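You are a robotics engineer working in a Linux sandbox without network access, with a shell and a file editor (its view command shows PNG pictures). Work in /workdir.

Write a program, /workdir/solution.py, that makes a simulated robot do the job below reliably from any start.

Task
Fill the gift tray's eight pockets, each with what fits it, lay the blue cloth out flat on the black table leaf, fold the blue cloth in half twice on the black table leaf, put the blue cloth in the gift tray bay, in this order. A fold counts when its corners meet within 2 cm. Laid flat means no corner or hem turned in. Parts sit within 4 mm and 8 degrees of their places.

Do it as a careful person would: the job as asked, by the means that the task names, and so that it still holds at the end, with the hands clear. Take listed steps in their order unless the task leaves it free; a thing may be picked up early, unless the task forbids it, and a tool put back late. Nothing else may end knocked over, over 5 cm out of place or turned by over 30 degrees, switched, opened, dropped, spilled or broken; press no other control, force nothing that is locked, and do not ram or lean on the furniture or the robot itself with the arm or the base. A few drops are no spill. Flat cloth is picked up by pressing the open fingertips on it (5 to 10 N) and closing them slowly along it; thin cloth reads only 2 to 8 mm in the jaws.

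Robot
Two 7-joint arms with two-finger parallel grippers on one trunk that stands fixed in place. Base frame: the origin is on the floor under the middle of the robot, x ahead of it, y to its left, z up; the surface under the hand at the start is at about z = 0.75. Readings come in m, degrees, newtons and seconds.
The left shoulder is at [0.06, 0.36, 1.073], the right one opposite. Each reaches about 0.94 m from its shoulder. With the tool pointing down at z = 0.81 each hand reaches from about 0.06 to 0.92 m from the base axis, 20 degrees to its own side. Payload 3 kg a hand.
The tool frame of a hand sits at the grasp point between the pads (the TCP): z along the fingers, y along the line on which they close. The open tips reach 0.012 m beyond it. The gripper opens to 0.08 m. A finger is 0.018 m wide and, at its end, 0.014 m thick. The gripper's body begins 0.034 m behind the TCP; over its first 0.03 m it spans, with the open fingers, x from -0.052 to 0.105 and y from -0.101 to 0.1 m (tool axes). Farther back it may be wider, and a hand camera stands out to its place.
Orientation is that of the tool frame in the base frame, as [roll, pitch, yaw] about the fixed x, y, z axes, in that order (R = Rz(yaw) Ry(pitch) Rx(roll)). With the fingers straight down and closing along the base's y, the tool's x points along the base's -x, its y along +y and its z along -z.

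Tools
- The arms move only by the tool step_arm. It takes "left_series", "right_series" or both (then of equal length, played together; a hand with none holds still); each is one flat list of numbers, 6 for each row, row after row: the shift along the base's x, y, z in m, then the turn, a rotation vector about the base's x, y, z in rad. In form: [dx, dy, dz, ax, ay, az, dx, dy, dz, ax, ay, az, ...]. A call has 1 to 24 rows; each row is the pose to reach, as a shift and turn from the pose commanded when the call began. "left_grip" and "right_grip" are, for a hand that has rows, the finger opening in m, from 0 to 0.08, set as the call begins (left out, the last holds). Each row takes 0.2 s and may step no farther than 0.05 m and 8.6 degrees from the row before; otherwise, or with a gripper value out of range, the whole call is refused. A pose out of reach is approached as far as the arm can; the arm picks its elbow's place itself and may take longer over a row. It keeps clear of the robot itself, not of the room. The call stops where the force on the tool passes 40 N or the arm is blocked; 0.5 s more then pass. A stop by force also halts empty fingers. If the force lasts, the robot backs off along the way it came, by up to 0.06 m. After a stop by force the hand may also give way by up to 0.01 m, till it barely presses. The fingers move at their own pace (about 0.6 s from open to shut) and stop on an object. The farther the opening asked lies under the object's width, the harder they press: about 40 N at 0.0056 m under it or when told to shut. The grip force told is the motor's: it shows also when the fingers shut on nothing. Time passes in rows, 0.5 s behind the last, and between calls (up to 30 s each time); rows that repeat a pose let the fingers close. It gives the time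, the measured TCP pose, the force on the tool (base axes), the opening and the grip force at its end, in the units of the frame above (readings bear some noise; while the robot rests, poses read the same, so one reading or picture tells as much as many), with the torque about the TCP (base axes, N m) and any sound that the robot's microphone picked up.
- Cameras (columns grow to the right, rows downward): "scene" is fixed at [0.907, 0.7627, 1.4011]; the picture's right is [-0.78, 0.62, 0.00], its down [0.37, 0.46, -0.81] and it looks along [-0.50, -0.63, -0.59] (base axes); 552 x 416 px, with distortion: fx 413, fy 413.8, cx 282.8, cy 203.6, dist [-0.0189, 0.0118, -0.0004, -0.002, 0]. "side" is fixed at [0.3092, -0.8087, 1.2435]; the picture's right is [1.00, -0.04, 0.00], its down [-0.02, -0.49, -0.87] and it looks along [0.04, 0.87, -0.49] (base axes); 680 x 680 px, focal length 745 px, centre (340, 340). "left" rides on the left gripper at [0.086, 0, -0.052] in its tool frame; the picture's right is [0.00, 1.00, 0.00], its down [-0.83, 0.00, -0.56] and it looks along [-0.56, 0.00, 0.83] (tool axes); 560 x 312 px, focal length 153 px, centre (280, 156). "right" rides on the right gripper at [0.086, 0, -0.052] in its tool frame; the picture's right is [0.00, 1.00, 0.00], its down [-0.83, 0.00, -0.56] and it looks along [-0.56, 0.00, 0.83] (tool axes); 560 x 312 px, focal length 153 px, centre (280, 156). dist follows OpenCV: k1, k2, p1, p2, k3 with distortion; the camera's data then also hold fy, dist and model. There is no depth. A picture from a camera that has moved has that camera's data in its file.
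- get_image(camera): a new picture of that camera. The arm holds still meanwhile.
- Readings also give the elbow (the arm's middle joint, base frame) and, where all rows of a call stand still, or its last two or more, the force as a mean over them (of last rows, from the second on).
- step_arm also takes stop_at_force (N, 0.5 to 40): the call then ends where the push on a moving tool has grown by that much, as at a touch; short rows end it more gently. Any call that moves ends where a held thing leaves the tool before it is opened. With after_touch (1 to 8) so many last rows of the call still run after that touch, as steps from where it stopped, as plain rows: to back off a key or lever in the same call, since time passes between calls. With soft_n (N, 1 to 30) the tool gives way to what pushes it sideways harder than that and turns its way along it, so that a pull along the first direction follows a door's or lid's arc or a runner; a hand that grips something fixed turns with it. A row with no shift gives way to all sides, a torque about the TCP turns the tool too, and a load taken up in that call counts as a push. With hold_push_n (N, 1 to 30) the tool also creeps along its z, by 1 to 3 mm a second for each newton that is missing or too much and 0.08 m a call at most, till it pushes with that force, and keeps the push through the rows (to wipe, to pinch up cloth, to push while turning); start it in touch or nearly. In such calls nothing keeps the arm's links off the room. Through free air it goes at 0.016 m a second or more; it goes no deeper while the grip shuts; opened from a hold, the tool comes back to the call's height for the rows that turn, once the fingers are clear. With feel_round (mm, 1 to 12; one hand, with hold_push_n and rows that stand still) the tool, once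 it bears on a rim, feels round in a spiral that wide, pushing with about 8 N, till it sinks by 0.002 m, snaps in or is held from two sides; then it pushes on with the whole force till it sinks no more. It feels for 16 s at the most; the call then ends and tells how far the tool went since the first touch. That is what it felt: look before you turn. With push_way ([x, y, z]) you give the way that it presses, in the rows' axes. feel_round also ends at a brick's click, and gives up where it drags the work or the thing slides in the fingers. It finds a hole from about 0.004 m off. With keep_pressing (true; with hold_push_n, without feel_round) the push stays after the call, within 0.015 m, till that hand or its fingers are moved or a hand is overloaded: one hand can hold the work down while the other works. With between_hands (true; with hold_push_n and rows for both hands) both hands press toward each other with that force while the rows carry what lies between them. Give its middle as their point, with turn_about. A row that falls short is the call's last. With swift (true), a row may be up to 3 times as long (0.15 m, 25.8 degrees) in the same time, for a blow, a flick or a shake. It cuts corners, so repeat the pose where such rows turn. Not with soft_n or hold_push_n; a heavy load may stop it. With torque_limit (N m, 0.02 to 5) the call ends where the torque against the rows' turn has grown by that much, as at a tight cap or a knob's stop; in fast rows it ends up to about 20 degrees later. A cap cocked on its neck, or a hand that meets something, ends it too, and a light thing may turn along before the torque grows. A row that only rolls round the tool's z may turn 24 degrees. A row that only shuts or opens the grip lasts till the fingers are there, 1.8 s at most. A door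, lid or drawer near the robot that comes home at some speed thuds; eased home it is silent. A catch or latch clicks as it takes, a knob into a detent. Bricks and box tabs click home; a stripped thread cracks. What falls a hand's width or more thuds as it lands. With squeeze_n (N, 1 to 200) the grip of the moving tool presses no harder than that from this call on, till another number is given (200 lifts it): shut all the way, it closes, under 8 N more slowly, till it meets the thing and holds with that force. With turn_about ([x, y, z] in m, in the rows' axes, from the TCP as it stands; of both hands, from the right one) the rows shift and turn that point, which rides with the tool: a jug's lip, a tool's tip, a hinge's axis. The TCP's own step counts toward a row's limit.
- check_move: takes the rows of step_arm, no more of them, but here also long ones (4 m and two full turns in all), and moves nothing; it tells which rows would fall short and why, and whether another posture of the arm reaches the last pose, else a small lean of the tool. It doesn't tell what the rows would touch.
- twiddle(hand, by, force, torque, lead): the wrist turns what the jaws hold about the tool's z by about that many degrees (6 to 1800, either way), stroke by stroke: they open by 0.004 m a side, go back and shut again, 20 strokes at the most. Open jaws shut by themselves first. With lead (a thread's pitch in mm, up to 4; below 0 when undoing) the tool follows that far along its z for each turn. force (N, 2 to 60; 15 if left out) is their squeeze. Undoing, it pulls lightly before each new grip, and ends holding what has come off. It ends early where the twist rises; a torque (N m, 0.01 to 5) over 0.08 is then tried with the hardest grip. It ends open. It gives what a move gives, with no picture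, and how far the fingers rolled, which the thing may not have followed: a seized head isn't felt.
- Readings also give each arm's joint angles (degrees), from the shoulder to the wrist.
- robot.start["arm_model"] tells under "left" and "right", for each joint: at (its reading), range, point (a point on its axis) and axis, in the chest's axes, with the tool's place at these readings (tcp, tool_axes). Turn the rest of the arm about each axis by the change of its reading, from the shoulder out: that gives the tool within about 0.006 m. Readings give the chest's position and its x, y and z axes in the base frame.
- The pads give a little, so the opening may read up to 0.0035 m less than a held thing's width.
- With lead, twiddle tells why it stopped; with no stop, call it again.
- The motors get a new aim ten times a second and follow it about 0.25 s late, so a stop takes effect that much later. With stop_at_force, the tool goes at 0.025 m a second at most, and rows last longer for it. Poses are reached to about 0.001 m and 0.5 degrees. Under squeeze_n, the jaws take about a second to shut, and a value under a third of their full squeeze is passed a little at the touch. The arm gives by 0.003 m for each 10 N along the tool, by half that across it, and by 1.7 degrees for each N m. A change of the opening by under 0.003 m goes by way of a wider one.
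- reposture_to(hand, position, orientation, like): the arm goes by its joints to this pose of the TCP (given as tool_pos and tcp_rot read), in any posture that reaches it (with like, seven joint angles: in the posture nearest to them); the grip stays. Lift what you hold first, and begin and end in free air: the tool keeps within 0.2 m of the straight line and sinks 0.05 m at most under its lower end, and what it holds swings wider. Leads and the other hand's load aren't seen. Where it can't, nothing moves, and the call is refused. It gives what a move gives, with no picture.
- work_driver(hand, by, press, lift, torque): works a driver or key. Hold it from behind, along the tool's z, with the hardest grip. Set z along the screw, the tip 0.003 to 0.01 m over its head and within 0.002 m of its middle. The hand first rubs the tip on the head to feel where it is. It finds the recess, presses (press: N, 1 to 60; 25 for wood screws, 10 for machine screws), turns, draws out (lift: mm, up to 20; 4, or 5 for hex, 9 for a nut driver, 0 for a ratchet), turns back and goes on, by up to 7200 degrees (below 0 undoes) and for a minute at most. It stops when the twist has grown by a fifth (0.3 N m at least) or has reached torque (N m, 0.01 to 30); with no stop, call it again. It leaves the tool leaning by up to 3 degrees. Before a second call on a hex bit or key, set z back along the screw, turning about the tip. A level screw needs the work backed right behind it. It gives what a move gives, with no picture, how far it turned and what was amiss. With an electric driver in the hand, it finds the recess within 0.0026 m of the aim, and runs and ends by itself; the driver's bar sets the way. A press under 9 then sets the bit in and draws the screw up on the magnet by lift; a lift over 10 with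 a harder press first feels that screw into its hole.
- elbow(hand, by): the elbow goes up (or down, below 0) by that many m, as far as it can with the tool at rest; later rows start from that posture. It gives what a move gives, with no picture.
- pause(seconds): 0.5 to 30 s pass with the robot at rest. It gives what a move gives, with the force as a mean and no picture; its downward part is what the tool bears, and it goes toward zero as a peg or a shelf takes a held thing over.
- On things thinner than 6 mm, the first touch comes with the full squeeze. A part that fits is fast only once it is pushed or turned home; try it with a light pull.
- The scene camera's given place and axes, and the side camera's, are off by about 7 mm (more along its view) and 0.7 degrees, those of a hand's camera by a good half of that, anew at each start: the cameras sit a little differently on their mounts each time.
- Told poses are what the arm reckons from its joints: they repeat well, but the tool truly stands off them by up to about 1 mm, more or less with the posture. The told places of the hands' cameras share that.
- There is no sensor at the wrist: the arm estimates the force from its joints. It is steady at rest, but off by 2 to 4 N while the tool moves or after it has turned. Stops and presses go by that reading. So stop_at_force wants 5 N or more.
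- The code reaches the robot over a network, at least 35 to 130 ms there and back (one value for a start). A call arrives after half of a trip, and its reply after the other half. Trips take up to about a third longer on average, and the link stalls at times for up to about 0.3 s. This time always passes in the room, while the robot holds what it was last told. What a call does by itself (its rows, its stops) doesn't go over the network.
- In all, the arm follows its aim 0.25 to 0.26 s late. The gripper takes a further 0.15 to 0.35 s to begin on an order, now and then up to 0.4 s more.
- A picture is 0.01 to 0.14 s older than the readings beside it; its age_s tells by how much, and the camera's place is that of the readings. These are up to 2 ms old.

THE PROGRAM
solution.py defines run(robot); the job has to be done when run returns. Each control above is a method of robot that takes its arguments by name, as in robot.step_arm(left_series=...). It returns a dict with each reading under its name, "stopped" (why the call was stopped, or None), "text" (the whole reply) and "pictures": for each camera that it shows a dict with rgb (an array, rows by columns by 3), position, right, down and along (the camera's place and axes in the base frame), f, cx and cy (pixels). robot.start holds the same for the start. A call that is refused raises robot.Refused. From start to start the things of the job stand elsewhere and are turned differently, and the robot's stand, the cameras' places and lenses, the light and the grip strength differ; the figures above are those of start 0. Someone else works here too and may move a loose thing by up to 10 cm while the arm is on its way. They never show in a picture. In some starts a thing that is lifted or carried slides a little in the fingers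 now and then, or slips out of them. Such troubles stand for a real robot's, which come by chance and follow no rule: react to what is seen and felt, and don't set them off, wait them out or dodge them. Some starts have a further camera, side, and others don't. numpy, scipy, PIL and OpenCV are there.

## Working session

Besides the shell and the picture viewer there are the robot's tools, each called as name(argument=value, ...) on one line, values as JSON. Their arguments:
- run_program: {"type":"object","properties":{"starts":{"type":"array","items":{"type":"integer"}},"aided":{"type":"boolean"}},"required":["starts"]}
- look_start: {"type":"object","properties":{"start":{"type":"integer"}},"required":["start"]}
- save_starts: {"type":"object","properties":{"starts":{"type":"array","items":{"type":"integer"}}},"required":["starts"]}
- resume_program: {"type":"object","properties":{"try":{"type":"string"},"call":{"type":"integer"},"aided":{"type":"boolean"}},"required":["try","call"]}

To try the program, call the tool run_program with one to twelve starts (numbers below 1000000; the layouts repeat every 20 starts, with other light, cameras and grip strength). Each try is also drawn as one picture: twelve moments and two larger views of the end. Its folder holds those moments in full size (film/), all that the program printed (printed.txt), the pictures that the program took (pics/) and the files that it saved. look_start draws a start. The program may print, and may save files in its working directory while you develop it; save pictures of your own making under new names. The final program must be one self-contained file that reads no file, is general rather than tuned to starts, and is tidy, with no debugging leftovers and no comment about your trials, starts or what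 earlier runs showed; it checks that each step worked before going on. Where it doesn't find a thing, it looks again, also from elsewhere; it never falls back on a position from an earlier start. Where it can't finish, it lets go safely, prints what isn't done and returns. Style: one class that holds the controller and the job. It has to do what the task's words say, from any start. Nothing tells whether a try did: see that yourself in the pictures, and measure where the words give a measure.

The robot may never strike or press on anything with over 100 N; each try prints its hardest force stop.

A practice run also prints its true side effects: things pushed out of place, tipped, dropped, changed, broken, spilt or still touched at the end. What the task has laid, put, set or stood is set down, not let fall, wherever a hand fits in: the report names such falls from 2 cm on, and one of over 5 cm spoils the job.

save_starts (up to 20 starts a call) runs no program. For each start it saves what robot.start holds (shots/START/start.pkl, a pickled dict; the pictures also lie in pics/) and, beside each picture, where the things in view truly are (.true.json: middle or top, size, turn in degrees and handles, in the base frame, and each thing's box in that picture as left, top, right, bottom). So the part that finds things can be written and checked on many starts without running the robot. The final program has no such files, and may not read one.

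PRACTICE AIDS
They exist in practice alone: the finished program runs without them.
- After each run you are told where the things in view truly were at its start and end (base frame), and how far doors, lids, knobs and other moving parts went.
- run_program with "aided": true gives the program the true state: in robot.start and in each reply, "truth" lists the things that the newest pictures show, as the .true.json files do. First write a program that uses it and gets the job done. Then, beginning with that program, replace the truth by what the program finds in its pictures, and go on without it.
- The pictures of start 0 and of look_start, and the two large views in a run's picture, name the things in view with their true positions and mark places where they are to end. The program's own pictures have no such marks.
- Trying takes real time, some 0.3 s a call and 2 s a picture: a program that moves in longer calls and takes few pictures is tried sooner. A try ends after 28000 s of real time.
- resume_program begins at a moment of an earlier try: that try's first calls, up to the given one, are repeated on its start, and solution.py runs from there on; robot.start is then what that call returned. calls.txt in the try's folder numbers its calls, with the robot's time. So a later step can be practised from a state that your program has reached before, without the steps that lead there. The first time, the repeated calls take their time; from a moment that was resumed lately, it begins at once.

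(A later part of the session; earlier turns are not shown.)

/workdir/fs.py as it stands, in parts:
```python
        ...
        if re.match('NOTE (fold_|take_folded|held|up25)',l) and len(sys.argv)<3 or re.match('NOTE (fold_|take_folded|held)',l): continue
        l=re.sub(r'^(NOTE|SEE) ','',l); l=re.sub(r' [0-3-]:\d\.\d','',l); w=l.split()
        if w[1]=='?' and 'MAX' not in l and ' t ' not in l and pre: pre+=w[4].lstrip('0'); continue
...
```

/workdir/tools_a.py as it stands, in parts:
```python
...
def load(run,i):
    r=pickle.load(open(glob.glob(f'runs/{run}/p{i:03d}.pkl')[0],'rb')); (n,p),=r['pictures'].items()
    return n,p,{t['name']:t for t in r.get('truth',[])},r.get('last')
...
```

```bash
cd /workdir && sed -i "s/w=l.split()$/w=l.split()+['']/" fs.py && python3 fs.py 114 | sed -E 's/ \| tilts[^|]*//g; s/\| mid [0-9]+ \[[0-9, ]*\] (\[[^]]*\]) \[[^]]*\]/m/g; s/\| held2 [0-9]+ (\[[0-9, ]*\]) (\[[^]]*\]) \[[^]]*\]/\1\2/g; s/ \| [0-9]+@[0-9]+ [S?](\[[0-9,]*\]) z[0-9]+ s [^|]* MAX ([0-9]+) \| apex/ >\1\2 apex/g; s/^(== [^ ]*).*/\1/' | cut -c1-420
```

```text
== 114_start201
  D.47D.53D.7DF.98F.98F | 108@541 s [-56,-60,-52,-59] t [125,118,-126,-113] m | 112@572 S[129,131] z21 s [-4,-5,-7,16] t [-3,-1,6,-2] MAX 24  | 113@580 S[129,131] z21 s [1,3,9,-13] t [4,3,1,-6] MAX 23  | apex 44 | bay 114 @597 [-8 10] y-18 [129 134] a155 in98 MAX 23 x | bay 115 @604 [ 1 -3] y-1 [131 133] a158 in100 MAX 22 x| again | 118@628 ?[119,177] z42 [88,57,78,88] [34,79,19]  | 
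  D.58D.66D.7 | ERR RuntimeError: time 
== 114_start202
  D.67DFFF | 102@480 s [-59,-63,-57,-60] t [123,119,-127,-122] m | 106@511 S[131,135] z20 s [-4,8,4,-6] t [-4,-6,3,6] MAX 21  | 107@519 S[132,135] z20 s [1,-8,-3,8] t [5,0,-3,-1] MAX 19  | apex 28 | bay 108 @536 [-9 9] y-18 [132 134] a158 in99 MAX 20 x | bay 109 @543 [ 0 -0] y-3 [131 133] a160 in100 MAX 18 x| again | 112@566 ?[138,194] z30 [104,66,45,34] [52,108,25]  | 
  D.62D.87q.86iFFFFF | 123@698 s [-60,-62,-62,-60] t [-125,-123,116,122] m | 127@729 ?[141,142] z15 s [10,21,-6,-24] t [-7,-8,3,13] MAX 50  | 128@731 ?[139,144] z15 s [10,21,-6,-24] t [-7,-8,3,13] MAX 50  | 
  D.33 | ERR RuntimeError: time 
== 114_start204
  D.39D(c@337).38D.68D.95q.94iFFFFF | 96@478 s [-59,-56,-60,-59] t [-123,123,119,-121] m | 100@509 S[128,128] z17 s [-1,-4,-1,6] t [-1,1,1,-1] MAX 10  | 101@517 S[129,129] z15 s [-1,3,2,-5] t [2,2,2,-6] MAX 11  | apex 23 | bay 102 @532 [-10 -10] y10 [126 126] a149 in100 MAX 9 x| again | 105@554 ?[145,276] z27 [150,163,191,141] [289,30,5]  | 
  D.72D.93q.91iFFFFF | 116@682 s [-61,-61,-56,-56] t [121,-117,-122,123] m | 120@713 ?[127,141] z23 s [-11,21,0,-11] t [3,-8,1,5] MAX 35  | 121@715 ?[127,142] z23 s [-11,21,0,-11] t [3,-8,1,5] MAX 35  | ERR RuntimeError: time 
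== 114_start205
  D.86q.91iFFFFF | 122@551 s [-60,-62,-62,-58] t [125,124,-122,-123] m | 126@584 ?[127,137] z24 s [-8,7,10,-7] t [0,-3,-5,8] MAX 22  | 127@586 ?[127,136] z24 s [-8,7,10,-7] t [0,-3,-5,8] MAX 22  | 
  Da174Da186D(p@664).46D.58D.92q.92q.93i.88q.88i.93b.93.94FFFFFFFF | 157@916 s [-54,-60,-62,-63] t [125,-120,-122,119] m | 161@948 S[128,134] z29 s [-6,-8,9,5] t [-1,13,-3,-8] MAX 25  | 162@957 S[132,133] z23 s [5,12,-10,-7] t [4,-9,1,6] MAX 25  | apex 25 | bay 163 @974 [0 6] y-3 [132 133] a159 in100 MAX 26 x
== 114_start206
  Da191D.88q.87q.88iFFFFF | 88@417 s [-62,-59,-59,-64] t [121,121,-123,-122] m | 92@448 S[128,129] z16 s [-4,-5,0,9] t [-1,0,4,-2] MAX 14  | 93@457 S[128,130] z15 s [1,3,3,-7] t [4,5,-2,-6] MAX 15  | apex 38 | bay 94 @472 [-2 -1] y-9 [126 131] a152 in100 MAX 14 x| again | 97@496 ?[142,184] z25 [17,109,38,89] [123,73,5]  | 
  D.35D.67D.81q.83q.86iFFFFF | 112@685 s [-56,-62,-61,-61] t [-124,-124,120,119] m | 116@717 S[128,130] z14 s [0,7,-4,-3] t [4,0,-1,-2] MAX 12  | 117@726 S[128,129] z13 s [3,-4,1,0] t [-1,-6,4,4] MAX 11  | apex 48 | bay 118 @741 [-6 -8] y1 [126 127] a150 in100 MAX 10 x 
== 114_start207
  D.46D.56D.93q.93iFFFFF | 104@508 s [-65,-43,-58,-54] t [117,126,-112,-128] m | 108@540 ?[129,139] z25 s [0,-17,23,-4] t [-11,10,-6,6] MAX 43  | 109@542 ?[130,139] z25 s [0,-17,23,-4] t [-11,10,-6,6] MAX 43  | 
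  Da152D.41D.42D.43D.71D.94q.93q.94i.93bFFFFF | 130@802 s [-59,-58,-56,-54] t [123,120,-122,-124] m | 134@834 S[129,131] z15 s [-5,-4,1,7] t [-1,0,-2,1] MAX 12  | 135@843 S[128,130] z13 s [2,2,-1,-3] t [5,3,-1,-6] MAX 12  | apex 40 | bay 136 @858 [-8 -7] y3 [125 129] a151 in100 MAX 10 x
== 114_start208
== 114_start209
  D.5D.52D.53DFFFF | 84@421 s [-59,-62,-63,-62] t [123,120,-124,-124] m | 88@452 S[130,132] z15 s [-4,-2,8,-3] t [-1,-2,-3,4] MAX 13  | 89@461 S[129,132] z14 s [2,1,-8,6] t [4,3,-5,-1] MAX 15  | apex 24 | bay 90 @476 [-5 -3] y3 [127 129] a156 in100 MAX 12 x| again | 93@498 ?[148,274] z28 [152,148,129,108] [27,251,7]  | 
  D.55D.74D.83q.84i.83q.82q.84iFFFFF | 109@690 s [-60,-58,-63,-63] t [-125,121,120,-120] m | 113@723 S[130,131] z22 s [-1,-5,-4,11] t [2,3,-1,-4] MAX 17  | 114@732 S[130,131] z19 s [2,5,3,-10] t [1,3,3,-8] MAX 19  | apex 27 | bay 115 @747 [-3 -7] y-2 [129 133] a152 in100 MAX 21 x 
== 114_start210
  D(t@340).44D.42D.69D.9q.93qFFFFF | 110@500 s [-59,-60,-60,-61] t [-127,121,122,-122] m | 114@531 S[130,132] z16 s [-5,-4,-5,15] t [3,1,3,-6] MAX 22  | 115@538 S[131,132] z14 s [4,3,4,-11] t [4,4,4,-11] MAX 22  | apex 29 | bay 116 @553 [-4 -3] y2 [129 130] a152 in100 MAX 18 x| again | 119@577 ?[125,219] z34 [179,27,133,64] [193,124,6]  | 
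  D(c@600).39D.35Da195D.42 | ERR RuntimeError: time 
== 114_start212
  D.38D.49D.5DFFFFF | 95@450 s [-57,-55,-54,-61] t [122,123,-123,-122] m | 99@482 S[131,134] z19 s [7,-8,-2,4] t [-8,3,5,-2] MAX 20  | 100@490 S[132,135] z19 s [-10,7,6,-2] t [-3,5,-1,-2] MAX 20  | apex 27 | bay 101 @505 [ 0 -1] y-5 [129 131] a152 in100 MAX 21 x| again | 104@528 ?[150,290] z38 [203,70,173,104] [265,122,17]  | 
  D.68D.92q.93iFFFFF | 115@657 [5,248,33,213] [245,215,6]  m | 119@688 S[126,129] z19 s [6,0,-10,5] t [-3,0,-2,5] MAX 17  | 120@696 S[126,129] z17 s [-6,0,4,2] t [-4,-1,10,-4] MAX 17  | apex 31 | bay 121 @711 [-5 -5] y7 [126 129] a149 in100 MAX 18 x 
== 114_start217
  D.48D.49D(p@443).46D.38D.45D(t@574).39D.4D.83q.83q.86i.94bFFFFFFFF(p@762)F | 122@783 s [-51,-55,-61,-39] t [-124,-125,118,111] m | 126@816 S[127,132] z22 s [5,-2,-5,2] t [-3,-2,-9,13] MAX 23  | 127@825 S[128,132] z25 s [-6,-1,-6,12] t [-3,1,8,-8] MAX 24  | apex 29 | bay 128 @840 [12 -2] y-8 [127 128] a141 in100 MAX 23 x
== 114_start218
  D.7DFFFFF | 87@364 s [-61,-47,-63,-61] t [122,123,-121,-122] m | 91@395 S[127,130] z25 s [-4,-2,12,-6] t [-5,0,-2,8] MAX 21  | 92@404 S[127,134] z15 s [-3,2,-9,9] t [6,3,-9,1] MAX 21  | apex 27 | bay 93 @419 [-1 -4] y6 [127 131] a148 in100 MAX 16 x| again | 96@441 ?[177,199] z34 [154,75,146,125] [80,206,5]  | 
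  D(p@462)(p@476).77D.96q.96i.97b.96FFFFF | 112@627 s [-60,-53,-63,-56] t [121,112,-119,-125] m | 116@659 S[131,132] z24 s [-4,0,10,-5] t [-3,9,-7,2] MAX 30  | 117@667 S[131,131] z24 s [0,8,-11,5] t [6,-6,-3,4] MAX 30  | apex 27 | bay 118 @682 [-5 -8] y2 [128 133] a153 in100 MAX 32 x 
```

```bash
cd /workdir && grep -vE '^ +\. ' runs/114_start208/log.txt | grep -E 'mini driver' | grep -vE 'spot_part|empty' | cut -c1-190 | head -50
```

```text
   plan_grip (mini driver, [0.61, 0.0779, 0.75, 15.0, 0.0], []) -> {hand=right, turn=180, lean=0, width=0.016, cost=0.4375, seat=0} @20
    fit_part (mini driver, (v11), [0.612, 0.0779, 0.75, 15.0, 0.0]) -> ([0.613, 0.0786, 0.75, 12.2899, 0.0], 1) @24
    point_nose (mini driver, [0.613, 0.0786, 0.75, 12.2899, 0.0], v11) -> [0.613, 0.0786, 0.75, 192.2899, 0.0] @24
   inspect (mini driver, right, -45) -> ([0.613, 0.0786, 0.75, 192.2899, 0.0], v11) @24
   plan_grip (mini driver, [0.613, 0.0786, 0.75, 192.2899, 0.0], arr(128, 2)) -> {hand=right, turn=180, lean=0, width=0.016, cost=0.01928, seat=0} @24
    fit_part (mini driver, (v11, v12), [0.613, 0.0786, 0.751, 192.2899, 0.0]) -> ([0.6129, 0.0787, 0.751, 192.1858, 0.0], 0.9882) @26
   measure (mini driver, [0.613, 0.0786, 0.75, 192.2899, 0.0], (v11, v12)) -> [0.6129, 0.0787, 0.75, 192.1858, 0.0] @26
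     fit_part (mini driver, (v13), [0.6129, 0.0784, 0.75, -167.8142, 0.0], (0.005, 0.005, 0, 0, 0)) -> ([0.614, 0.0787, 0.75, -167.8142, 0.0], 1) @30
    sight (mini driver, {hand=right, turn=180, lean=0, width=0.016, cost=0.01928, seat=0, spot=None, pose=[0.6129, 0.0787, 0.75, 192.1858, 0.0], tool=[0.6128, 0.0784, 0.7699, 12.1858, 0.0]},
   close_on (mini driver, [0.6129, 0.0787, 0.75, 192.1858, 0.0], {hand=right, turn=180, lean=0, width=0.016, cost=0.01928, seat=0, spot=None, pose=[0.6129, 0.0787, 0.75, 192.1858, 0.0], tool
  pick (mini driver) -> {hand=right, turn=180, lean=0, width=0.016, cost=0.01928, seat=0, spot=None, pose=[0.6129, 0.0787, 0.75, 192.1858, 0.0], tool=[0.6128, 0.0784, 0.7699, 12.1858, 0.0], 
  insert (mini driver, {hand=right, turn=180, lean=0, width=0.016, cost=0.01928, seat=0, spot=None, pose=[0.6129, 0.0787, 0.75, 192.1858, 0.0], tool=[0.6128, 0.0784, 0.7699, 12.1858, 0.0], s
    fit_part (mini driver, (v14), [0.551, -0.4659, 0.7536, -172.8698, 0.0], (0.005, 0.005, 0, 5, 0), 0.0094) -> ([0.5499, -0.4651, 0.7536, -172.5403, 0.0], 0.7755) @34
    fit_part (mini driver, (v14), [0.5173, -0.4701, 0.7536, 7.1302, 0.0], (0.005, 0.005, 0, 5, 0), 0.0094) -> ([0.5175, -0.4692, 0.7536, 7.4351, 0.0], 0.76) @34
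   seated (mini driver, v14) -> False @34
    fit_part (mini driver, (v15), [0.5512, -0.4657, 0.7536, -172.81, 0.0], (0.005, 0.005, 0, 5, 0), 0.0094) -> ([0.5502, -0.4641, 0.7536, -172.7122, 0.0], 0.6389) @36
    fit_part (mini driver, (v15), [0.5174, -0.4699, 0.7536, 7.19, 0.0], (0.005, 0.005, 0, 5, 0), 0.0094) -> ([0.5157, -0.4685, 0.7536, 7.0165, 0.0], 0.74) @36
   seated (mini driver, v15) -> False @36
    fit_part (mini driver, (v16), [0.5511, -0.4657, 0.7536, -172.8474, 0.0], (0.005, 0.005, 0, 5, 0), 0.0094) -> ([0.5533, -0.4654, 0.7536, -172.1111, 0.0], 0.8163) @38
    fit_part (mini driver, (v16), [0.5173, -0.4699, 0.7536, 7.1526, 0.0], (0.005, 0.005, 0, 5, 0), 0.0094) -> ([0.5171, -0.47, 0.7536, 7.1872, 0.0], 0.74) @38
   seated (mini driver, v16) -> False @38
  check_pockets ((mini driver)) -> None @38
 pack (mini driver) -> None @38
   plan_grip (mini driver, [0.57, -0.336, 0.75, 7.5, 0.0], []) -> {hand=right, turn=180, lean=0, width=0.016, cost=0.4188, seat=0} @44
    fit_part (mini driver, (v21), [0.57, -0.336, 0.75, 7.5, 0.0]) -> ([0.5693, -0.336, 0.75, 8.24, 0.0], 1) @47
    point_nose (mini driver, [0.5693, -0.336, 0.75, 8.24, 0.0], v21) -> [0.5693, -0.336, 0.75, 188.24, 0.0] @47
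   inspect (mini driver, right, -45) -> ([0.5693, -0.336, 0.75, 188.24, 0.0], v21) @47
   plan_grip (mini driver, [0.5693, -0.336, 0.75, 188.24, 0.0], arr(736, 2)) -> {hand=right, turn=180, lean=0, width=0.016, cost=1.579, seat=0} @47
    fit_part (mini driver, (v21, v22), [0.5693, -0.336, 0.751, 188.24, 0.0]) -> ([0.5692, -0.3359, 0.751, 188.2042, 0.0], 1) @49
   measure (mini driver, [0.5693, -0.336, 0.75, 188.24, 0.0], (v21, v22)) -> [0.5692, -0.3359, 0.75, 188.2042, 0.0] @49
   close_on (mini driver, [0.5692, -0.3359, 0.75, 188.2042, 0.0], {hand=right, turn=180, lean=0, width=0.016, cost=1.579, seat=0, spot=None}) -> False @52
  pick (mini driver) -> None @52
 pack (mini driver) -> None @52
   plan_grip (mini driver, [0.57, -0.336, 0.75, 7.5, 0.0], []) -> {hand=right, turn=180, lean=0, width=0.016, cost=0.9187, seat=0} @52
    fit_part (mini driver, (v23), [0.57, -0.336, 0.75, 7.5, 0.0]) -> ([0.5691, -0.3361, 0.75, 8.1504, 0.0], 1) @54
    point_nose (mini driver, [0.5691, -0.3361, 0.75, 8.1504, 0.0], v23) -> [0.5691, -0.3361, 0.75, 188.1504, 0.0] @54
   inspect (mini driver, right, -45) -> ([0.5691, -0.3361, 0.75, 188.1504, 0.0], v23) @54
   plan_grip (mini driver, [0.5691, -0.3361, 0.75, 188.1504, 0.0], arr(738, 2)) -> {hand=right, turn=180, lean=0, width=0.016, cost=2.887, seat=0} @54
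    fit_part (mini driver, (v23, v24), [0.5691, -0.3361, 0.751, 188.1504, 0.0]) -> ([0.5691, -0.336, 0.751, 187.962, 0.0], 1) @56
   measure (mini driver, [0.5691, -0.3361, 0.75, 188.1504, 0.0], (v23, v24)) -> [0.5691, -0.336, 0.75, 187.962, 0.0] @56
   close_on (mini driver, [0.5691, -0.336, 0.75, 187.962, 0.0], {hand=right, turn=180, lean=0, width=0.016, cost=2.887, seat=0, spot=None}) -> False @59
  pick (mini driver) -> None @59
 pack (mini driver) -> None @59
   plan_grip (mini driver, [0.57, -0.3359, 0.75, 7.5, 0.0], []) -> {hand=right, turn=180, lean=0, width=0.016, cost=1.419, seat=0} @65
    fit_part (mini driver, (v29), [0.57, -0.3359, 0.75, 7.5, 0.0]) -> ([0.569, -0.3362, 0.75, 8.1857, 0.0], 1) @68
    point_nose (mini driver, [0.569, -0.3362, 0.75, 8.1857, 0.0], v29) -> [0.569, -0.3362, 0.75, 188.1857, 0.0] @68
   inspect (mini driver, right, -45) -> ([0.569, -0.3362, 0.75, 188.1857, 0.0], v29) @68
   plan_grip (mini driver, [0.569, -0.3362, 0.75, 188.1857, 0.0], arr(747, 2)) -> {hand=right, turn=180, lean=0, width=0.016, cost=3.723, seat=0} @68
    fit_part (mini driver, (v29, v30), [0.569, -0.3362, 0.751, 188.1857, 0.0]) -> ([0.569, -0.336, 0.751, 188.2037, 0.0], 1) @70
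   measure (mini driver, [0.569, -0.3362, 0.75, 188.1857, 0.0], (v29, v30)) -> [0.569, -0.336, 0.75, 188.2037, 0.0] @70
```

```bash
cd /workdir && cat > tmp/h2.py <<'EOF'
import glob,re,sys
for d in sorted(glob.glob(f'runs/{sys.argv[1]}*')):
    L=open(d+'/log.txt').read().split('\n')
    for i,l in enumerate(L):
        if l.startswith('NOTE fold_again'):
            out=[]; g=[]
            for m in L[i+1:]:
                if "'squeeze_n': 7.5" in m or "'squeeze_n': 30" in m: g.append(re.search(r' ([lr]) \[.* g([0-9.]+)',m).groups())
                if m.startswith(('NOTE mid','NOTE held2')): w=m.split(); out.append(w[2]+w[-2]+(w[-1] if 'held2' in m else ''))
                if m.startswith('SEE'): w=m.split(); out.append(' '.join([w[6],w[8]]+w[10:15:2]+w[-1:])); break
            print(d[-3:],' '.join(h+str(round(float(v)*1e4)) for h,v in g),*out)
EOF
python3 tmp/h2.py 114; sed -n '/def plan_grip/,/def insert/p' src/f_parts.py; grep -A12 -m1 'measure (mini driver, \[0.5693' runs/114_start208/log.txt | cut -c1-200 | head -8
```

```text
201 l32 l25 r38 r32 109[-106,-99,106,92] 110[-98,-96,94,77][-12,-11,-10,-13] [129,131] z21 [-4,-5,-7,16] [-3,-1,6,-2] [9,8,7,8] 24
202 l31 l25 r34 r34 103[-101,-98,105,101] 104[-91,-82,99,98][-16,-19,-9,-9] [131,135] z20 [-4,8,4,-6] [-4,-6,3,6] [3,13,5,3] 21
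202 l37 l25 r34 r34 124[104,101,-99,-104] 125[82,81,-92,-104][-21,-21,-11,-4] [141,142] z15 [10,21,-6,-24] [-7,-8,3,13] [1,6,8,1] 50
204 l46 l46 r37 r37 97[106,-103,-100,103] 98[97,-97,-94,96][-15,-10,-11,-13] [128,128] z17 [-1,-4,-1,6] [-1,1,1,-1] [1,1,2,1] 10
204 l30 l23 r37 r30 117[-99,95,100,-102] 118[-93,78,92,-97][-12,-18,-12,-7] [127,141] z23 [-11,21,0,-11] [3,-8,1,5] [1,3,1,1] 35
205 l39 l21 r35 r30 123[-101,-98,101,101] 124[-95,-82,82,91][-16,-21,-24,-17] [127,137] z24 [-8,7,10,-7] [0,-3,-5,8] [1,4,4,1] 22
205 l18 l16 r32 r30 158[-105,99,101,-95] 159[-95,96,95,-82][-11,-10,-14,-17] [128,134] z29 [-6,-8,9,5] [-1,13,-3,-8] [2,1,1,4] 25
206 l36 l36 r41 r34 89[-99,-101,99,98] 90[-95,-98,96,95][-13,-10,-9,-13] [128,129] z16 [-4,-5,0,9] [-1,0,4,-2] [4,3,2,1] 14
206 l34 l24 r36 r31 113[103,104,-104,-103] 114[95,95,-96,-96][-11,-12,-11,-11] [128,130] z14 [0,7,-4,-3] [4,0,-1,-2] [1,1,6,2] 12
207 l21 l21 r27 r24 105[-101,-114,94,107] 106[-96,-110,79,97][-8,16,-17,-12] [129,139] z25 [0,-17,23,-4] [-11,10,-6,6] [1,3,4,1] 43
207 l65 l22 r36 r32 131[-103,-102,99,99] 132[-98,-97,97,96][-8,-8,-8,-6] [129,131] z15 [-5,-4,1,7] [-1,0,-2,1] [3,2,2,1] 12
209 l35 l24 r32 r30 85[-102,-100,104,103] 86[-96,-95,98,100][-10,-10,-10,-6] [130,132] z15 [-4,-2,8,-3] [-1,-2,-3,4] [9,11,4,5] 13
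209 l30 l24 r38 r30 110[103,-102,-99,99] 111[96,-97,-94,92][-14,-6,-11,-14] [130,131] z22 [-1,-5,-4,11] [2,3,-1,-4] [1,1,3,1] 17
210 l32 l23 r36 r32 111[103,-103,-103,98] 112[94,-97,-98,84][-14,-12,-12,-14] [130,132] z16 [-5,-4,-5,15] [3,1,3,-6] [1,4,6,1] 22
212 l27 l23 r78 r31 96[-95,-97,101,100] 97[-84,-95,97,96][-16,-6,-4,-7] [131,134] z19 [7,-8,-2,4] [-8,3,5,-2] [3,10,7,1] 20
212 l27 l20 r35 r27 116[103,105,-104,-76] 117[96,97,-91,-64][-12,-11,-23,-15] [126,129] z19 [6,0,-10,5] [-3,0,-2,5] [1,2,4,5] 17
217 l22 l18 r81 r26 123[103,103,-101,-95] 124[97,95,-97,-91][-6,-9,-7,16] [127,132] z22 [5,-2,-5,2] [-3,-2,-9,13] [1,1,8,4] 23
218 l20 l16 r35 r31 88[-104,-103,101,103] 89[-96,-97,84,91][-19,-7,-20,-18] [127,130] z25 [-4,-2,12,-6] [-5,0,-2,8] [1,6,2,1] 21
218 l35 l27 r43 r35 113[-97,-89,96,102] 114[-97,-88,92,98][-9,0,-13,-7] [131,132] z24 [-4,0,10,-5] [-3,9,-7,2] [3,24,1,3] 30
    def plan_grip(self, name, pose, clutter):
        """The best grip: one that takes the part to its pocket, or one that first moves it to a better spot."""
        least = min((cost + abs(lean) / 10 for turn, lean in product(range(0, 360, 90), LEANS)
                     for cost, _ in self.seats(name, Record(turn=turn, lean=lean))), default=0)
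        plans = []
        for hand in HANDS:
            for grip in self.grips(hand, name, pose, clutter):
                ways = [(least + 1.2, None)] + (list(self.seats(name, grip)) if hand == "right" else [])
                plans += [Record(**{**vars(grip), "cost": grip.cost + cost, "seat": turn}) for cost, turn in ways]
        direct = [plan for plan in plans if plan.seat is not None and self.moved.count(name) > 1]
        return min(direct or plans, key=lambda plan: plan.cost, default=None)

    def inspect(self, name, hand, yaw):
        """Looks down on where the part was seen. Returns its pose and the view, or None."""
        self.make_room(hand)
        for _ in range(3):
            self.travel({hand: self.lookout(hand, self.seen[name], 0.18, yaw)}, grip=0.08, rest=1)
            view = self.look(hand)
            pose, score = self.spot_part(name, view, self.seen[name][:2], (0.3, 0.3))
            if score < 0.5:
                break
            moved = np.linalg.norm(pose[:2] - self.seen[name][:2])
            self.seen[name] = pose
            if moved < 0.03:
                pose = self.point_nose(name, self.fit_part(name, [view], pose)[0], view)
                return pose, view
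        del self.seen[name]
        return None

    def pick(self, name):
        """Picks the part up. Returns the grip, or None if the hand is still empty."""
        grip, view = self.plan_grip(name, self.seen[name], np.zeros((0, 2))), None
        for _ in range(2):
            if grip and (view is None or view.hand != grip.hand):
                found = self.inspect(name, grip.hand, np.clip(self.wrap(self.seen[name][3] + grip.turn), -45, 90))
                if not found:
                    return None
                pose, view = found
                if grip.hand == "left" and not self.mount["left"].any():
                    self.calibrate_left(name, pose)
                    pose = self.fit_part(name, [view], pose, reaches=(7, 4, 2))[0]
                grip = self.plan_grip(name, pose, self.clutter(name, pose, view))
        if not grip:
            self.push_into_reach(self.seen.pop(name))
            return None
        grip.spot = self.free_spot(grip.hand) if grip.seat is None or name in self.moved else None
        above = self.holding_pose(grip.hand, name, pose, grip) + HOVER
        if view.hand == grip.hand and self.travel({grip.hand: above}, grip=grip.width + 0.014, rest=1):
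            views = [view, self.look(grip.hand)]
            exact = self.measure(name, pose, views)
            if exact is not None and self.close_on(name, exact, grip):
                return grip
            toppled = self.measure_toppled(name, pose, views) if exact is None and not PARTS[name].turns else None
            if toppled is not None and self.stand_up(name, grip.hand, *toppled):
                return None
        self.failed[name].append((grip.hand, above))
        if len(self.failed[name]) % 2 == 0:
            del self.seen[name]
        return None

    def push_into_reach(self, pose):
        """Pushes a part ahead that lies too close under a shoulder to be gripped."""
        hand = "left" if pose[1] > 0 else "right"
        if np.linalg.norm(pose[:2] - self.shoulder(hand)[:2]) < 0.3:
            behind = np.r_[pose[:2] - [0.035, 0], TOUCH + 0.005, 0, 35]
            self.make_room(hand)
            self.travel({hand: behind + [0.1, 0, 0.06, 0, 0]}, grip=0.012)
            self.go(hand, behind + HOVER, behind, behind + [0.09, 0, 0, 0, 0], step=0.02, stop_at_force=12)

    def measure(self, name, pose, views):
        """The part's exact pose from a view from above and a slanting one; None if they disagree."""
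        on_leaf, share = self.fit_part(name, views, self.at_height(pose, TABLE + 0.001))
        if share < 0.7:
            seeds = [pose, np.r_[self.spot_part(name, views[1], pose[:2], (0.14, 0.14))[0][:3], pose[3:]]]
            raised, better = self.fit_part(name, views, pose, (0.01, 0.01, 0.03, 10, 15), seeds=seeds, reaches=(6, 4, 3, 2))
            if better > 0.6 and TABLE + 0.002 < raised[2] < TABLE + 0.035:
                return raised
        return self.at_height(on_leaf, TABLE) if share > 0.55 else None

    def measure_toppled(self, name, pose, views):
        """The middle of a round part that lies on its side and the bearing of its lid, or None."""
        width, _, height = PARTS[name].body
        seeds = [np.r_[pose[:2] - height / 2 * self.heading(yaw), TABLE + width / 2, yaw, 90] for yaw in range(0, 180, 20)]
        pose, share = max((self.fit_part(name, views, seed, (0.003, 0.01, 0.01, 15, 0), reaches=(6, 4, 3, 2)) for seed in seeds),
                          key=lambda fitted: fitted[1])
        if share < 0.6:
            return None
        middle = self.to_base(pose, (0, 0, height / 2))
        return middle, max(pose[3], pose[3] + 180, key=lambda way: self.lettering(name, views[0].hand, middle, way))

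    def lettering(self, name, hand, middle, way):
        """Looks at the end of a toppled part that faces that way. Tells how much print it shows."""
        width, _, height = PARTS[name].body
        face = np.r_[middle[:2] + height / 2 * self.heading(way), middle[2], way, 90]
        poses = [self.hand_pose(hand, self.to_base(face, (-width / 2 - 0.025, 0, 0.015)), way + turn) for turn in (180, 150, 210)]
        self.travel({hand: min(poses, key=lambda at: self.strain(hand, at))}, grip=0.08, rest=1)
        view, spots = self.look(hand), np.linspace(-0.25, 0.25, 15) * width
        pixels = self.project(view, self.to_base(face, self.box(spots, spots, (0,))))
        shades = ndimage.map_coordinates(view.rgb.mean(2), pixels.T[::-1], order=1, mode="nearest")
        return shades.std() / shades.mean()

    def stand_up(self, name, hand, middle, lid):
        """Picks a toppled part up, tilts it till it will settle on its base, and sets it down. Tells whether it did."""
        width, _, height = PARTS[name].body
        tilt = self.bearing((width, height)) + 12
        ends = (np.r_[middle[:2], max(middle[2] + 0.004, TABLE + 0.017)],
                np.r_[self.free_spot(hand), TABLE + np.hypot(width, height) / 2 + 0.003])
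        ways = [[self.hand_pose(hand, end, lid + turn, tilt * share) for end, share in zip(ends, shares)]
                for turn, shares in ((0, (0.65, -0.35)), (180, (-0.35, 0.65)))]
        take, leave = min(ways, key=lambda way: max(self.strain(hand, at) for at in way) + self.chance.uniform(0, 0.5))
        taken = self.travel({hand: take + HOVER}, grip=width + 0.016) and self.lower(hand, take, step=0.005, stop_at_force=8)
        if taken:
            self.go(hand, grip=0, squeeze_n=200)
            if not self.empty(hand) and self.travel({hand: leave + HOVER / 2}):
                self.lower(hand, leave, step=0.003, stop_at_force=6)
                self.seen[name] = np.r_[leave[:2], TABLE, 0, 0]
            self.go(hand, grip=width + 0.008, rest=3)
        self.go(hand, self.at_height(self.pose[hand], TRAVEL))
        return taken

    def close_on(self, name, pose, grip):
        """Goes down on the part, shuts the fingers, notes how it lies between them, and lifts."""
        hand, held = grip.hand, self.holding_pose(grip.hand, name, pose, grip)
        held[3] = self.wrap(held[3], self.pose[hand][3])
        if self.lower(hand, held + HOVER / 3) and self.lower(hand, held, step=0.005, stop_at_force=9):
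            self.go(hand, grip=0, squeeze_n=200)
            grip.pose, grip.tool = pose, np.r_[self.measured(hand)[0], self.pose[hand][3:]]
            grip.sight = self.sight(name, grip, self.look(hand))
            if grip.sight is not None and abs(grip.sight) < 0.007:
                return self.go(hand, held + HOVER / 2, step=0.007) or self.go(hand, held + HOVER)
            self.go(hand, grip=grip.width + 0.014)
        self.go(hand, self.at_height(self.pose[hand], TRAVEL))
        return False

    def carried(self, grip):
        """The pose of the held part if it has not slid."""
        now = np.r_[self.measured(grip.hand)[0], self.pose[grip.hand][3:]]
        return np.r_[self.to_base(now, self.to_own(grip.tool, grip.pose[:3]) * [1, 0, 1]), now[3] - grip.turn, 0]

    def sight(self, name, grip, view):
        """How far the held part seems shifted from where it should be; None if it is gone."""
        if abs(self.gap(grip.hand) + 0.0015 - grip.width) > 0.003:
            return None
        expected = self.carried(grip)
        beyond = self.to_base(self.pose[grip.hand], self.box((0.012, 0.06), (-0.03, 0.03), (-0.004, 0.02)))
        pose, share = self.fit_part(name, [view], expected, (0.005, 0.005, 0, 0, 0), hidden=[beyond], reaches=(7, 4, 2.5))
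        return (pose - expected)[:2] @ self.heading(self.pose[grip.hand][3]) if share > 0.4 else None

    def holds(self, name, grip, view):
        """Whether the part is still in the fingers the way it was gripped."""
        sight = self.sight(name, grip, view)
        return sight is not None and abs(sight - grip.sight) < 0.0011 * max(2, self.moved.count(name) + 1)

    def free_spot(self, hand):
        """A bare spot on the leaf that both hands reach."""
        self.make_room(hand)
        self.travel({hand: self.lookout(hand, (self.leaf[0], 0.12), 0.3)})
        view, spots = self.look(hand), self.grid((self.leaf[0], 0.1), (0.4, 0.8), 0.004)
        bare = (self.chart(view, self.bare(view), spots, TABLE) > 0.5) & (self.outside(spots, self.leaf, LEAF) < -0.01)
        room = 0.004 * ndimage.distance_transform_edt(bare & (self.outside(spots, self.tray, TRAY, self.tray[3]) > 0))
        far = np.max([np.linalg.norm(spots - self.shoulder(h)[:2], axis=2) for h in HANDS], 0)
        score = np.minimum(room, 0.075) - 0.05 * far - np.maximum(far - 0.73, 0)
        return spots.reshape(-1, 2)[score.argmax()]

    def set_down(self, name, grip):
        """Sets the held part back, or on its new spot, turned so that the right hand can pack it from there."""
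        hand, pose = grip.hand, grip.pose
        if grip.spot is not None:
            poses = [np.r_[grip.spot, TABLE, self.tray[3] + turn, 0] for turn in (0, 180, 90, 270)]
            pose = min(poses, key=lambda at: round(self.grip_strain(hand, name, at, grip), 1))
        held = self.holding_pose(hand, name, pose, grip)
        self.travel({hand: held + HOVER / 2})
        if self.empty(hand):
            return
        self.go(hand, held - HOVER / 40, step=0.004, stop_at_force=6)
        self.go(hand, grip=grip.width + 0.014)
        self.go(hand, self.at_height(self.pose[hand], TRAVEL))
        self.seen[name] = pose
        self.moved.append(name)

    def insert(self, name, grip):
   measure (mini driver, [0.5693, -0.336, 0.75, 188.24, 0.0], (v21, v22)) -> [0.5692, -0.3359, 0.75, 188.2042, 0.0] @49
      . 50 75.7 r [0.5691, -0.3354, 0.7839] F[0.2, 0.9, 0.1] g0.0301    
    lower (right, [0.5692, -0.3359, 0.7833, 8.2042, 0.0]) -> True @50
      . 51 76.8 r [0.5689, -0.3354, 0.7787] F[0.3, 0.3, 1.0] g0.0301 {'stop_at_force': 9} STOP stopped in row 3 (right hand): the force on the tool changed by as much as was asked; the commanded pose 
    lower (right, [0.5692, -0.3359, 0.77, 8.2042, 0.0]) -> False @51
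      . 52 77.8 r [0.5686, -0.3361, 0.8488] F[0.0, 1.2, -0.1] g0.0301    
   close_on (mini driver, [0.5692, -0.3359, 0.75, 188.2042, 0.0], {hand=right, turn=180, lean=0, width=0.016, cost=1.579, seat=0, spot=None}) -> False @52
  pick (mini driver) -> None @52
```

```bash
cd /workdir && cat > tmp/rv.py <<'EOF'
import pickle,sys,cv2,numpy as np
cases=[(201,109,24),(202,103,21),(202,124,50),(204,117,35),(205,123,22),(210,111,22),(212,96,20),(218,88,21),(207,105,43),(204,97,10),(206,89,14),(206,113,12),(207,131,12),(209,85,13),(209,110,17)]
T=[]
for s,i,m in cases:
    R=[]
    for j in (i,i+1):
        d=pickle.load(open(f'runs/114_start{s}/p{j:03d}.pkl','rb')); im=np.array(d['pictures']['right']['rgb'])[40:170,195:365]
        im=cv2.resize(im,None,fx=2.2,fy=2.2,interpolation=cv2.INTER_CUBIC); im=np.clip(im*(150/np.percentile(im,90)),0,255).astype(np.uint8); R.append(im[:210] if j>i else im[:230])
    im=np.vstack(R); cv2.putText(im,f'{s} {m}',(3,14),0,.5,(255,255,0),1); T.append(im)
cv2.imwrite('tmp/a.png',np.vstack([np.hstack(T[k:k+5]) for k in (0,5,10)])[...,::-1])
EOF
python3 tmp/rv.py; sed -n '/def clutter/,/def plan_grip/p' src/f_parts.py; sed -n '/def insert/,$p' src/f_parts.py
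```

```text
    def clutter(self, name, pose, view):
        """The spots round a part where the fingers would meet the cloth or another part."""
        spots = self.grid(pose[:2], (0.14, 0.14), 0.002)
        colours = [CLOTH_COLOUR] + [part.colour for other, part in PARTS.items() if other != name]
        chart = self.chart(view, np.max([self.likeness(view, colour) for colour in colours], 0), spots, TABLE + 0.015)
        return spots[(chart > 0.6) & (self.outside(spots, pose, PARTS[name].body, pose[3]) > 0.002)]

    def grips(self, hand, name, pose, clutter):
        """The ways in which that hand can pick the part up, each with a cost."""
        part = PARTS[name]
        for turn, lean in product(range(0, 360, 180 if part.nose else 90 if part.turns else 15), LEANS):
            grip = Record(hand=hand, turn=turn, lean=lean, width=part.body[1 - turn // 90 % 2])
            strain = self.grip_strain(hand, name, pose, grip)
            if strain < 1:
                yaw = pose[3] + turn
                crowd = np.clip(0.004 - self.outside(clutter, pose, (0.018, grip.width + 0.042), yaw), 0, 0.008).sum()
                palm = self.to_base(np.r_[pose[:3], yaw, 0], self.box((-0.06, 0.03), (-0.1, 0.1), (0,)))
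                beyond = max(0, palm[:, 0].max() - self.leaf[0] - LEAF[0] / 2 - 0.03)
                grip.cost = 4 * strain + abs(lean) / 10 + 20 * crowd + 60 * beyond + abs(self.wrap(yaw, 20) - 20) / 400
                grip.cost += sum(0.2 + 0.6 * (abs(self.wrap(tried[3] - yaw)) < 40) + 0.3 * (tried[4] == lean)
                                 for by, tried in self.failed[name] if by == hand)
                yield grip

    def seats(self, name, grip):
        """The turns against the tray with which the right hand can set the part in, each after its cost."""
        part = PARTS[name]
        for jaws, half in product(part.jaws, (0, 180)):
            turn = (jaws + half - grip.turn) % 360
            strain = self.grip_strain("right", name, self.seat(name, turn), grip)
            if strain < 1 and grip.lean >= -8 and (not part.turns or turn % (360 // part.turns) == 0):
                yield 4 * strain + 0.3 * (jaws != part.jaws[0]) + 2 * bool(part.nose and turn), turn

    def plan_grip(self, name, pose, clutter):
    def insert(self, name, grip):
        """Carries the held part to its pocket and sets it in. Tells whether it did."""
        hand = grip.hand
        for _ in range(3):
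            held = self.holding_pose(hand, name, self.seat(name, grip.seat), grip)
            if not self.travel({hand: held + HOVER}, rest=1):
                return False
            view = self.look(hand)
            if not self.holds(name, grip, view):
                return False
            pose, share = self.fit_tray([view], self.tray, self.solids(name, self.carried(grip)), reaches=(4, 2))
            if share > 0.65:
                self.tray = pose
                break
            self.find_tray()
        else:
            return False
        goal = self.holding_pose(hand, name, self.seat(name, grip.seat), grip)
        goal[3] = self.wrap(goal[3], held[3])
        goal[:2] -= self.carried(grip)[:2] - self.measured(hand)[0][:2]
        if not self.sink(name, goal):
            return False
        self.go(hand, grip=grip.width + 0.0035)
        self.go(hand, self.pose[hand] + HOVER / 2, held + HOVER, rest=1)
        return True

    def sink(self, name, goal):
        """Lowers the held part into its pocket, feeling round for it if the part lands on the rim.
        A part that has slid down in the fingers stops early, yet well below where it stops on the rim."""
        hand, over = "right", goal[2] + FOAM_TOP - TRAY_FLOOR + 0.003
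        tips = self.heading(abs(goal[4])) @ (TIP, 0.009) + 0.0012
        lowest = max(goal[2], TABLE + tips + (FOAM_TOP if PARTS[name].nose else TRAY_RIM))
        home, stops = max(lowest + 0.0012, goal[2] + (0.0025 if PARTS[name].nose else 0.004)), {}
        for shift in ((0, 0), (2, 0), (-2, 0), (0, 1.5), (0, -1.5), None, (3.5, 0), (-3.5, 0), (2, 1.5), (-2, -1.5)):
            if shift is None:
                home = max(home, max(stops.values()) - 0.004)
                shift = min(stops, key=lambda tried: stops[tried] >= home)
            if not self.settle(hand, np.r_[self.to_base(goal, np.r_[shift, 0] / 1000)[:2], over, goal[3:]]) or self.empty(hand):
                return False
            for _ in range(2):
                self.lower(hand, self.at_height(self.pose[hand], lowest), step=0.002, stop_at_force=6)
                stops[shift] = self.measured(hand)[0][2]
                if stops[shift] < lowest + 0.0012:
                    break
            if stops[shift] < home:
                return True
            self.go(hand, self.at_height(self.pose[hand], over))
        return False

    def cooler_than_foam(self, view):
        """The pale pixels that are bluer than the foam."""
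        tint = view.rgb[..., 2] / np.maximum(view.rgb[..., 0], 0.1)
        foam = self.shade(view, [self.to_base(self.tray, self.box((-FOAM_X, FOAM_X), FOAM_Y, (FOAM_TOP,)))]) > self.shade(view)
        foam &= self.likeness(view, ((10, 70), (0.02, 0.35), (1.5, 2))) > 0.5
        return self.likeness(view, ((0, 360), (0, 0.3), (1.2, 2))) * (foam.any() and tint > 1.1 * np.median(tint[foam]))

    def seated(self, name, view):
        """Whether the view from above shows the part in its pocket."""
        part = PARTS[name]
        for turn in (0, 180) if part.nose else (0,):
            seat = self.seat(name, turn)
            pose, share = self.fit_part(name, [view], seat, (0.005, 0.005, 0, 5, 0), FOAM_TOP - TRAY_FLOOR, reaches=(2,))
            patch, z = self.grid(seat[:2], (0.016, 0.016), 0.002), seat[2] + part.body[2]
            colour = self.likeness(view, np.add(part.colour, ((-8, 8), (-0.04, 0), (0, 0))))
            if name == "hook box":
                colour = self.likeness(view, ((90, 375), (0, 0.45), (1.2, 2)))
            if name == "screw vial":
                colour = self.cooler_than_foam(view)
            around = ndimage.distance_transform_edt(self.shade(view, self.solids(name, pose)) == self.shade(view))
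            astride = name == "hook box" and self.likeness(view, part.colour)[(around > 1) & (around < 6)].mean() > 0.02
            if (share > 0.5 and self.chart(view, colour, patch, z).mean() > 0.3 and not astride
                    and np.linalg.norm((pose - seat)[:2]) < 0.0035 and abs(pose[3] - seat[3]) < 6
                    and self.point_nose(name, seat, view)[3] == seat[3]):
                return True
        return False

    def set_upright(self, name):
        """Shuts the fingertips gently on the top edge of a part that may have tilted in its pocket."""
        part, seat = PARTS[name], self.seat(name)
        for jaws in part.jaws:
            width = part.body[1 - jaws // 90]
            top = np.r_[seat[:2], seat[2] + part.body[2] + TIP - 0.003]
            pose = min((self.hand_pose("right", top, seat[3] + jaws + half) for half in (0, 180)), key=lambda at: self.strain("right", at))
            self.travel({"right": pose + HOVER / 3}, grip=width + 0.022)
            if self.lower("right", pose, step=0.004, stop_at_force=6):
                self.go("right", grip=0, squeeze_n=7)
                self.go("right", grip=width + 0.01)

    def check_pockets(self, names):
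        """Looks down on the foam and notes which of these parts sit in their pockets."""
        self.make_room("right")
        doubted, unsettled = set(names), set(self.packed)
        self.packed |= doubted
        for aside in (0, 0.025, -0.025):
            spot = self.to_base(self.tray, (0, np.mean(FOAM_Y), 0)) + [-0.03, aside, 0]
            self.travel({"right": self.lookout("right", spot, 0.175)}, grip=0.08, rest=1)
            view = self.look("right")
            pose = self.spot_tray(view, self.tray)
            if pose is None or self.fit_tray([view], pose, reaches=(2,))[1] < 0.55:
                self.find_tray()
                continue
            self.tray = pose
            doubted = {name for name in doubted if not self.seated(name, view)}
            if not doubted:
                break
            for name in doubted & unsettled:
                self.set_upright(name)
            unsettled = set()
        self.packed -= doubted

    def pack(self, name):
        """One try at bringing the part nearer to its pocket or into it."""
        grip = self.pick(name)
        if not grip:
            return
        del self.seen[name]
        if grip.seat is not None and (self.insert(name, grip) or self.empty(grip.hand)):
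            self.check_pockets([name])
        elif not self.empty(grip.hand):
            self.set_down(name, grip)

    def fill_pockets(self):
        """Packs each part that is not in its pocket, till one look at the tray shows them all there."""
        surveys = 0
        for _ in range(3):
            for name, _ in product(PARTS, range(8)):
                if name not in self.packed and name not in self.seen:
                    self.survey(surveys)
                    surveys += 1
                if name not in self.packed and name in self.seen:
                    self.pack(name)
            self.check_pockets(PARTS)
            self.seen = {}
            if len(self.packed) == len(PARTS):
                return
        raise RuntimeError("no pocket holds the " + " or the ".join(name for name in PARTS if name not in self.packed))
```

View /workdir/tmp/a.png

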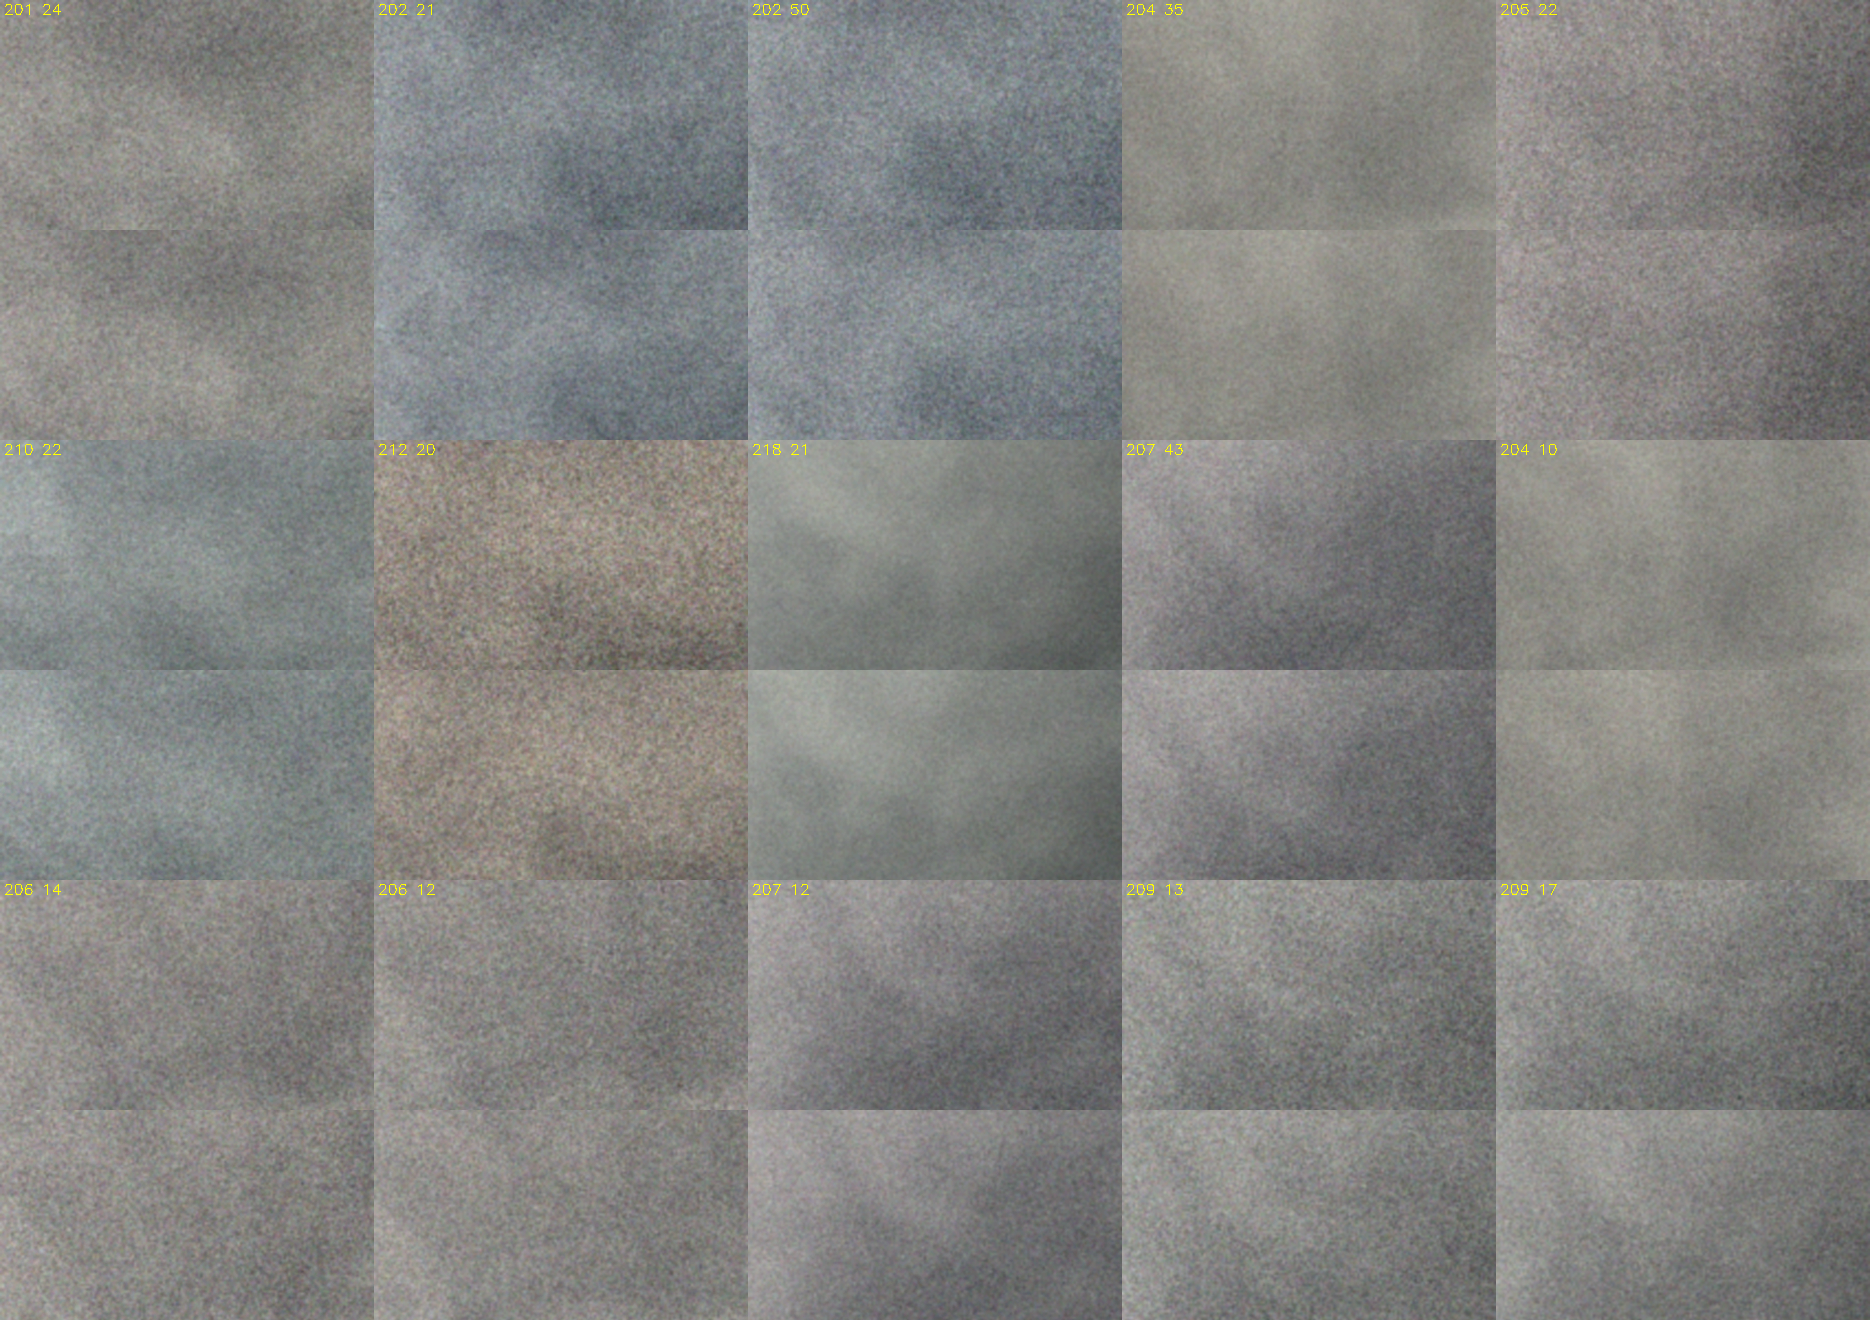

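```bash
cd /workdir && sed -i 's/\[40:170,195:365\]/[150:235,215:345]/; s/fx=2.2,fy=2.2/fx=2.4,fy=2.4/; s/R.append(im\[:210\] if j>i else im\[:230\])/R.append(im)/' tmp/rv.py && python3 tmp/rv.py
```

```text
(no output)
```

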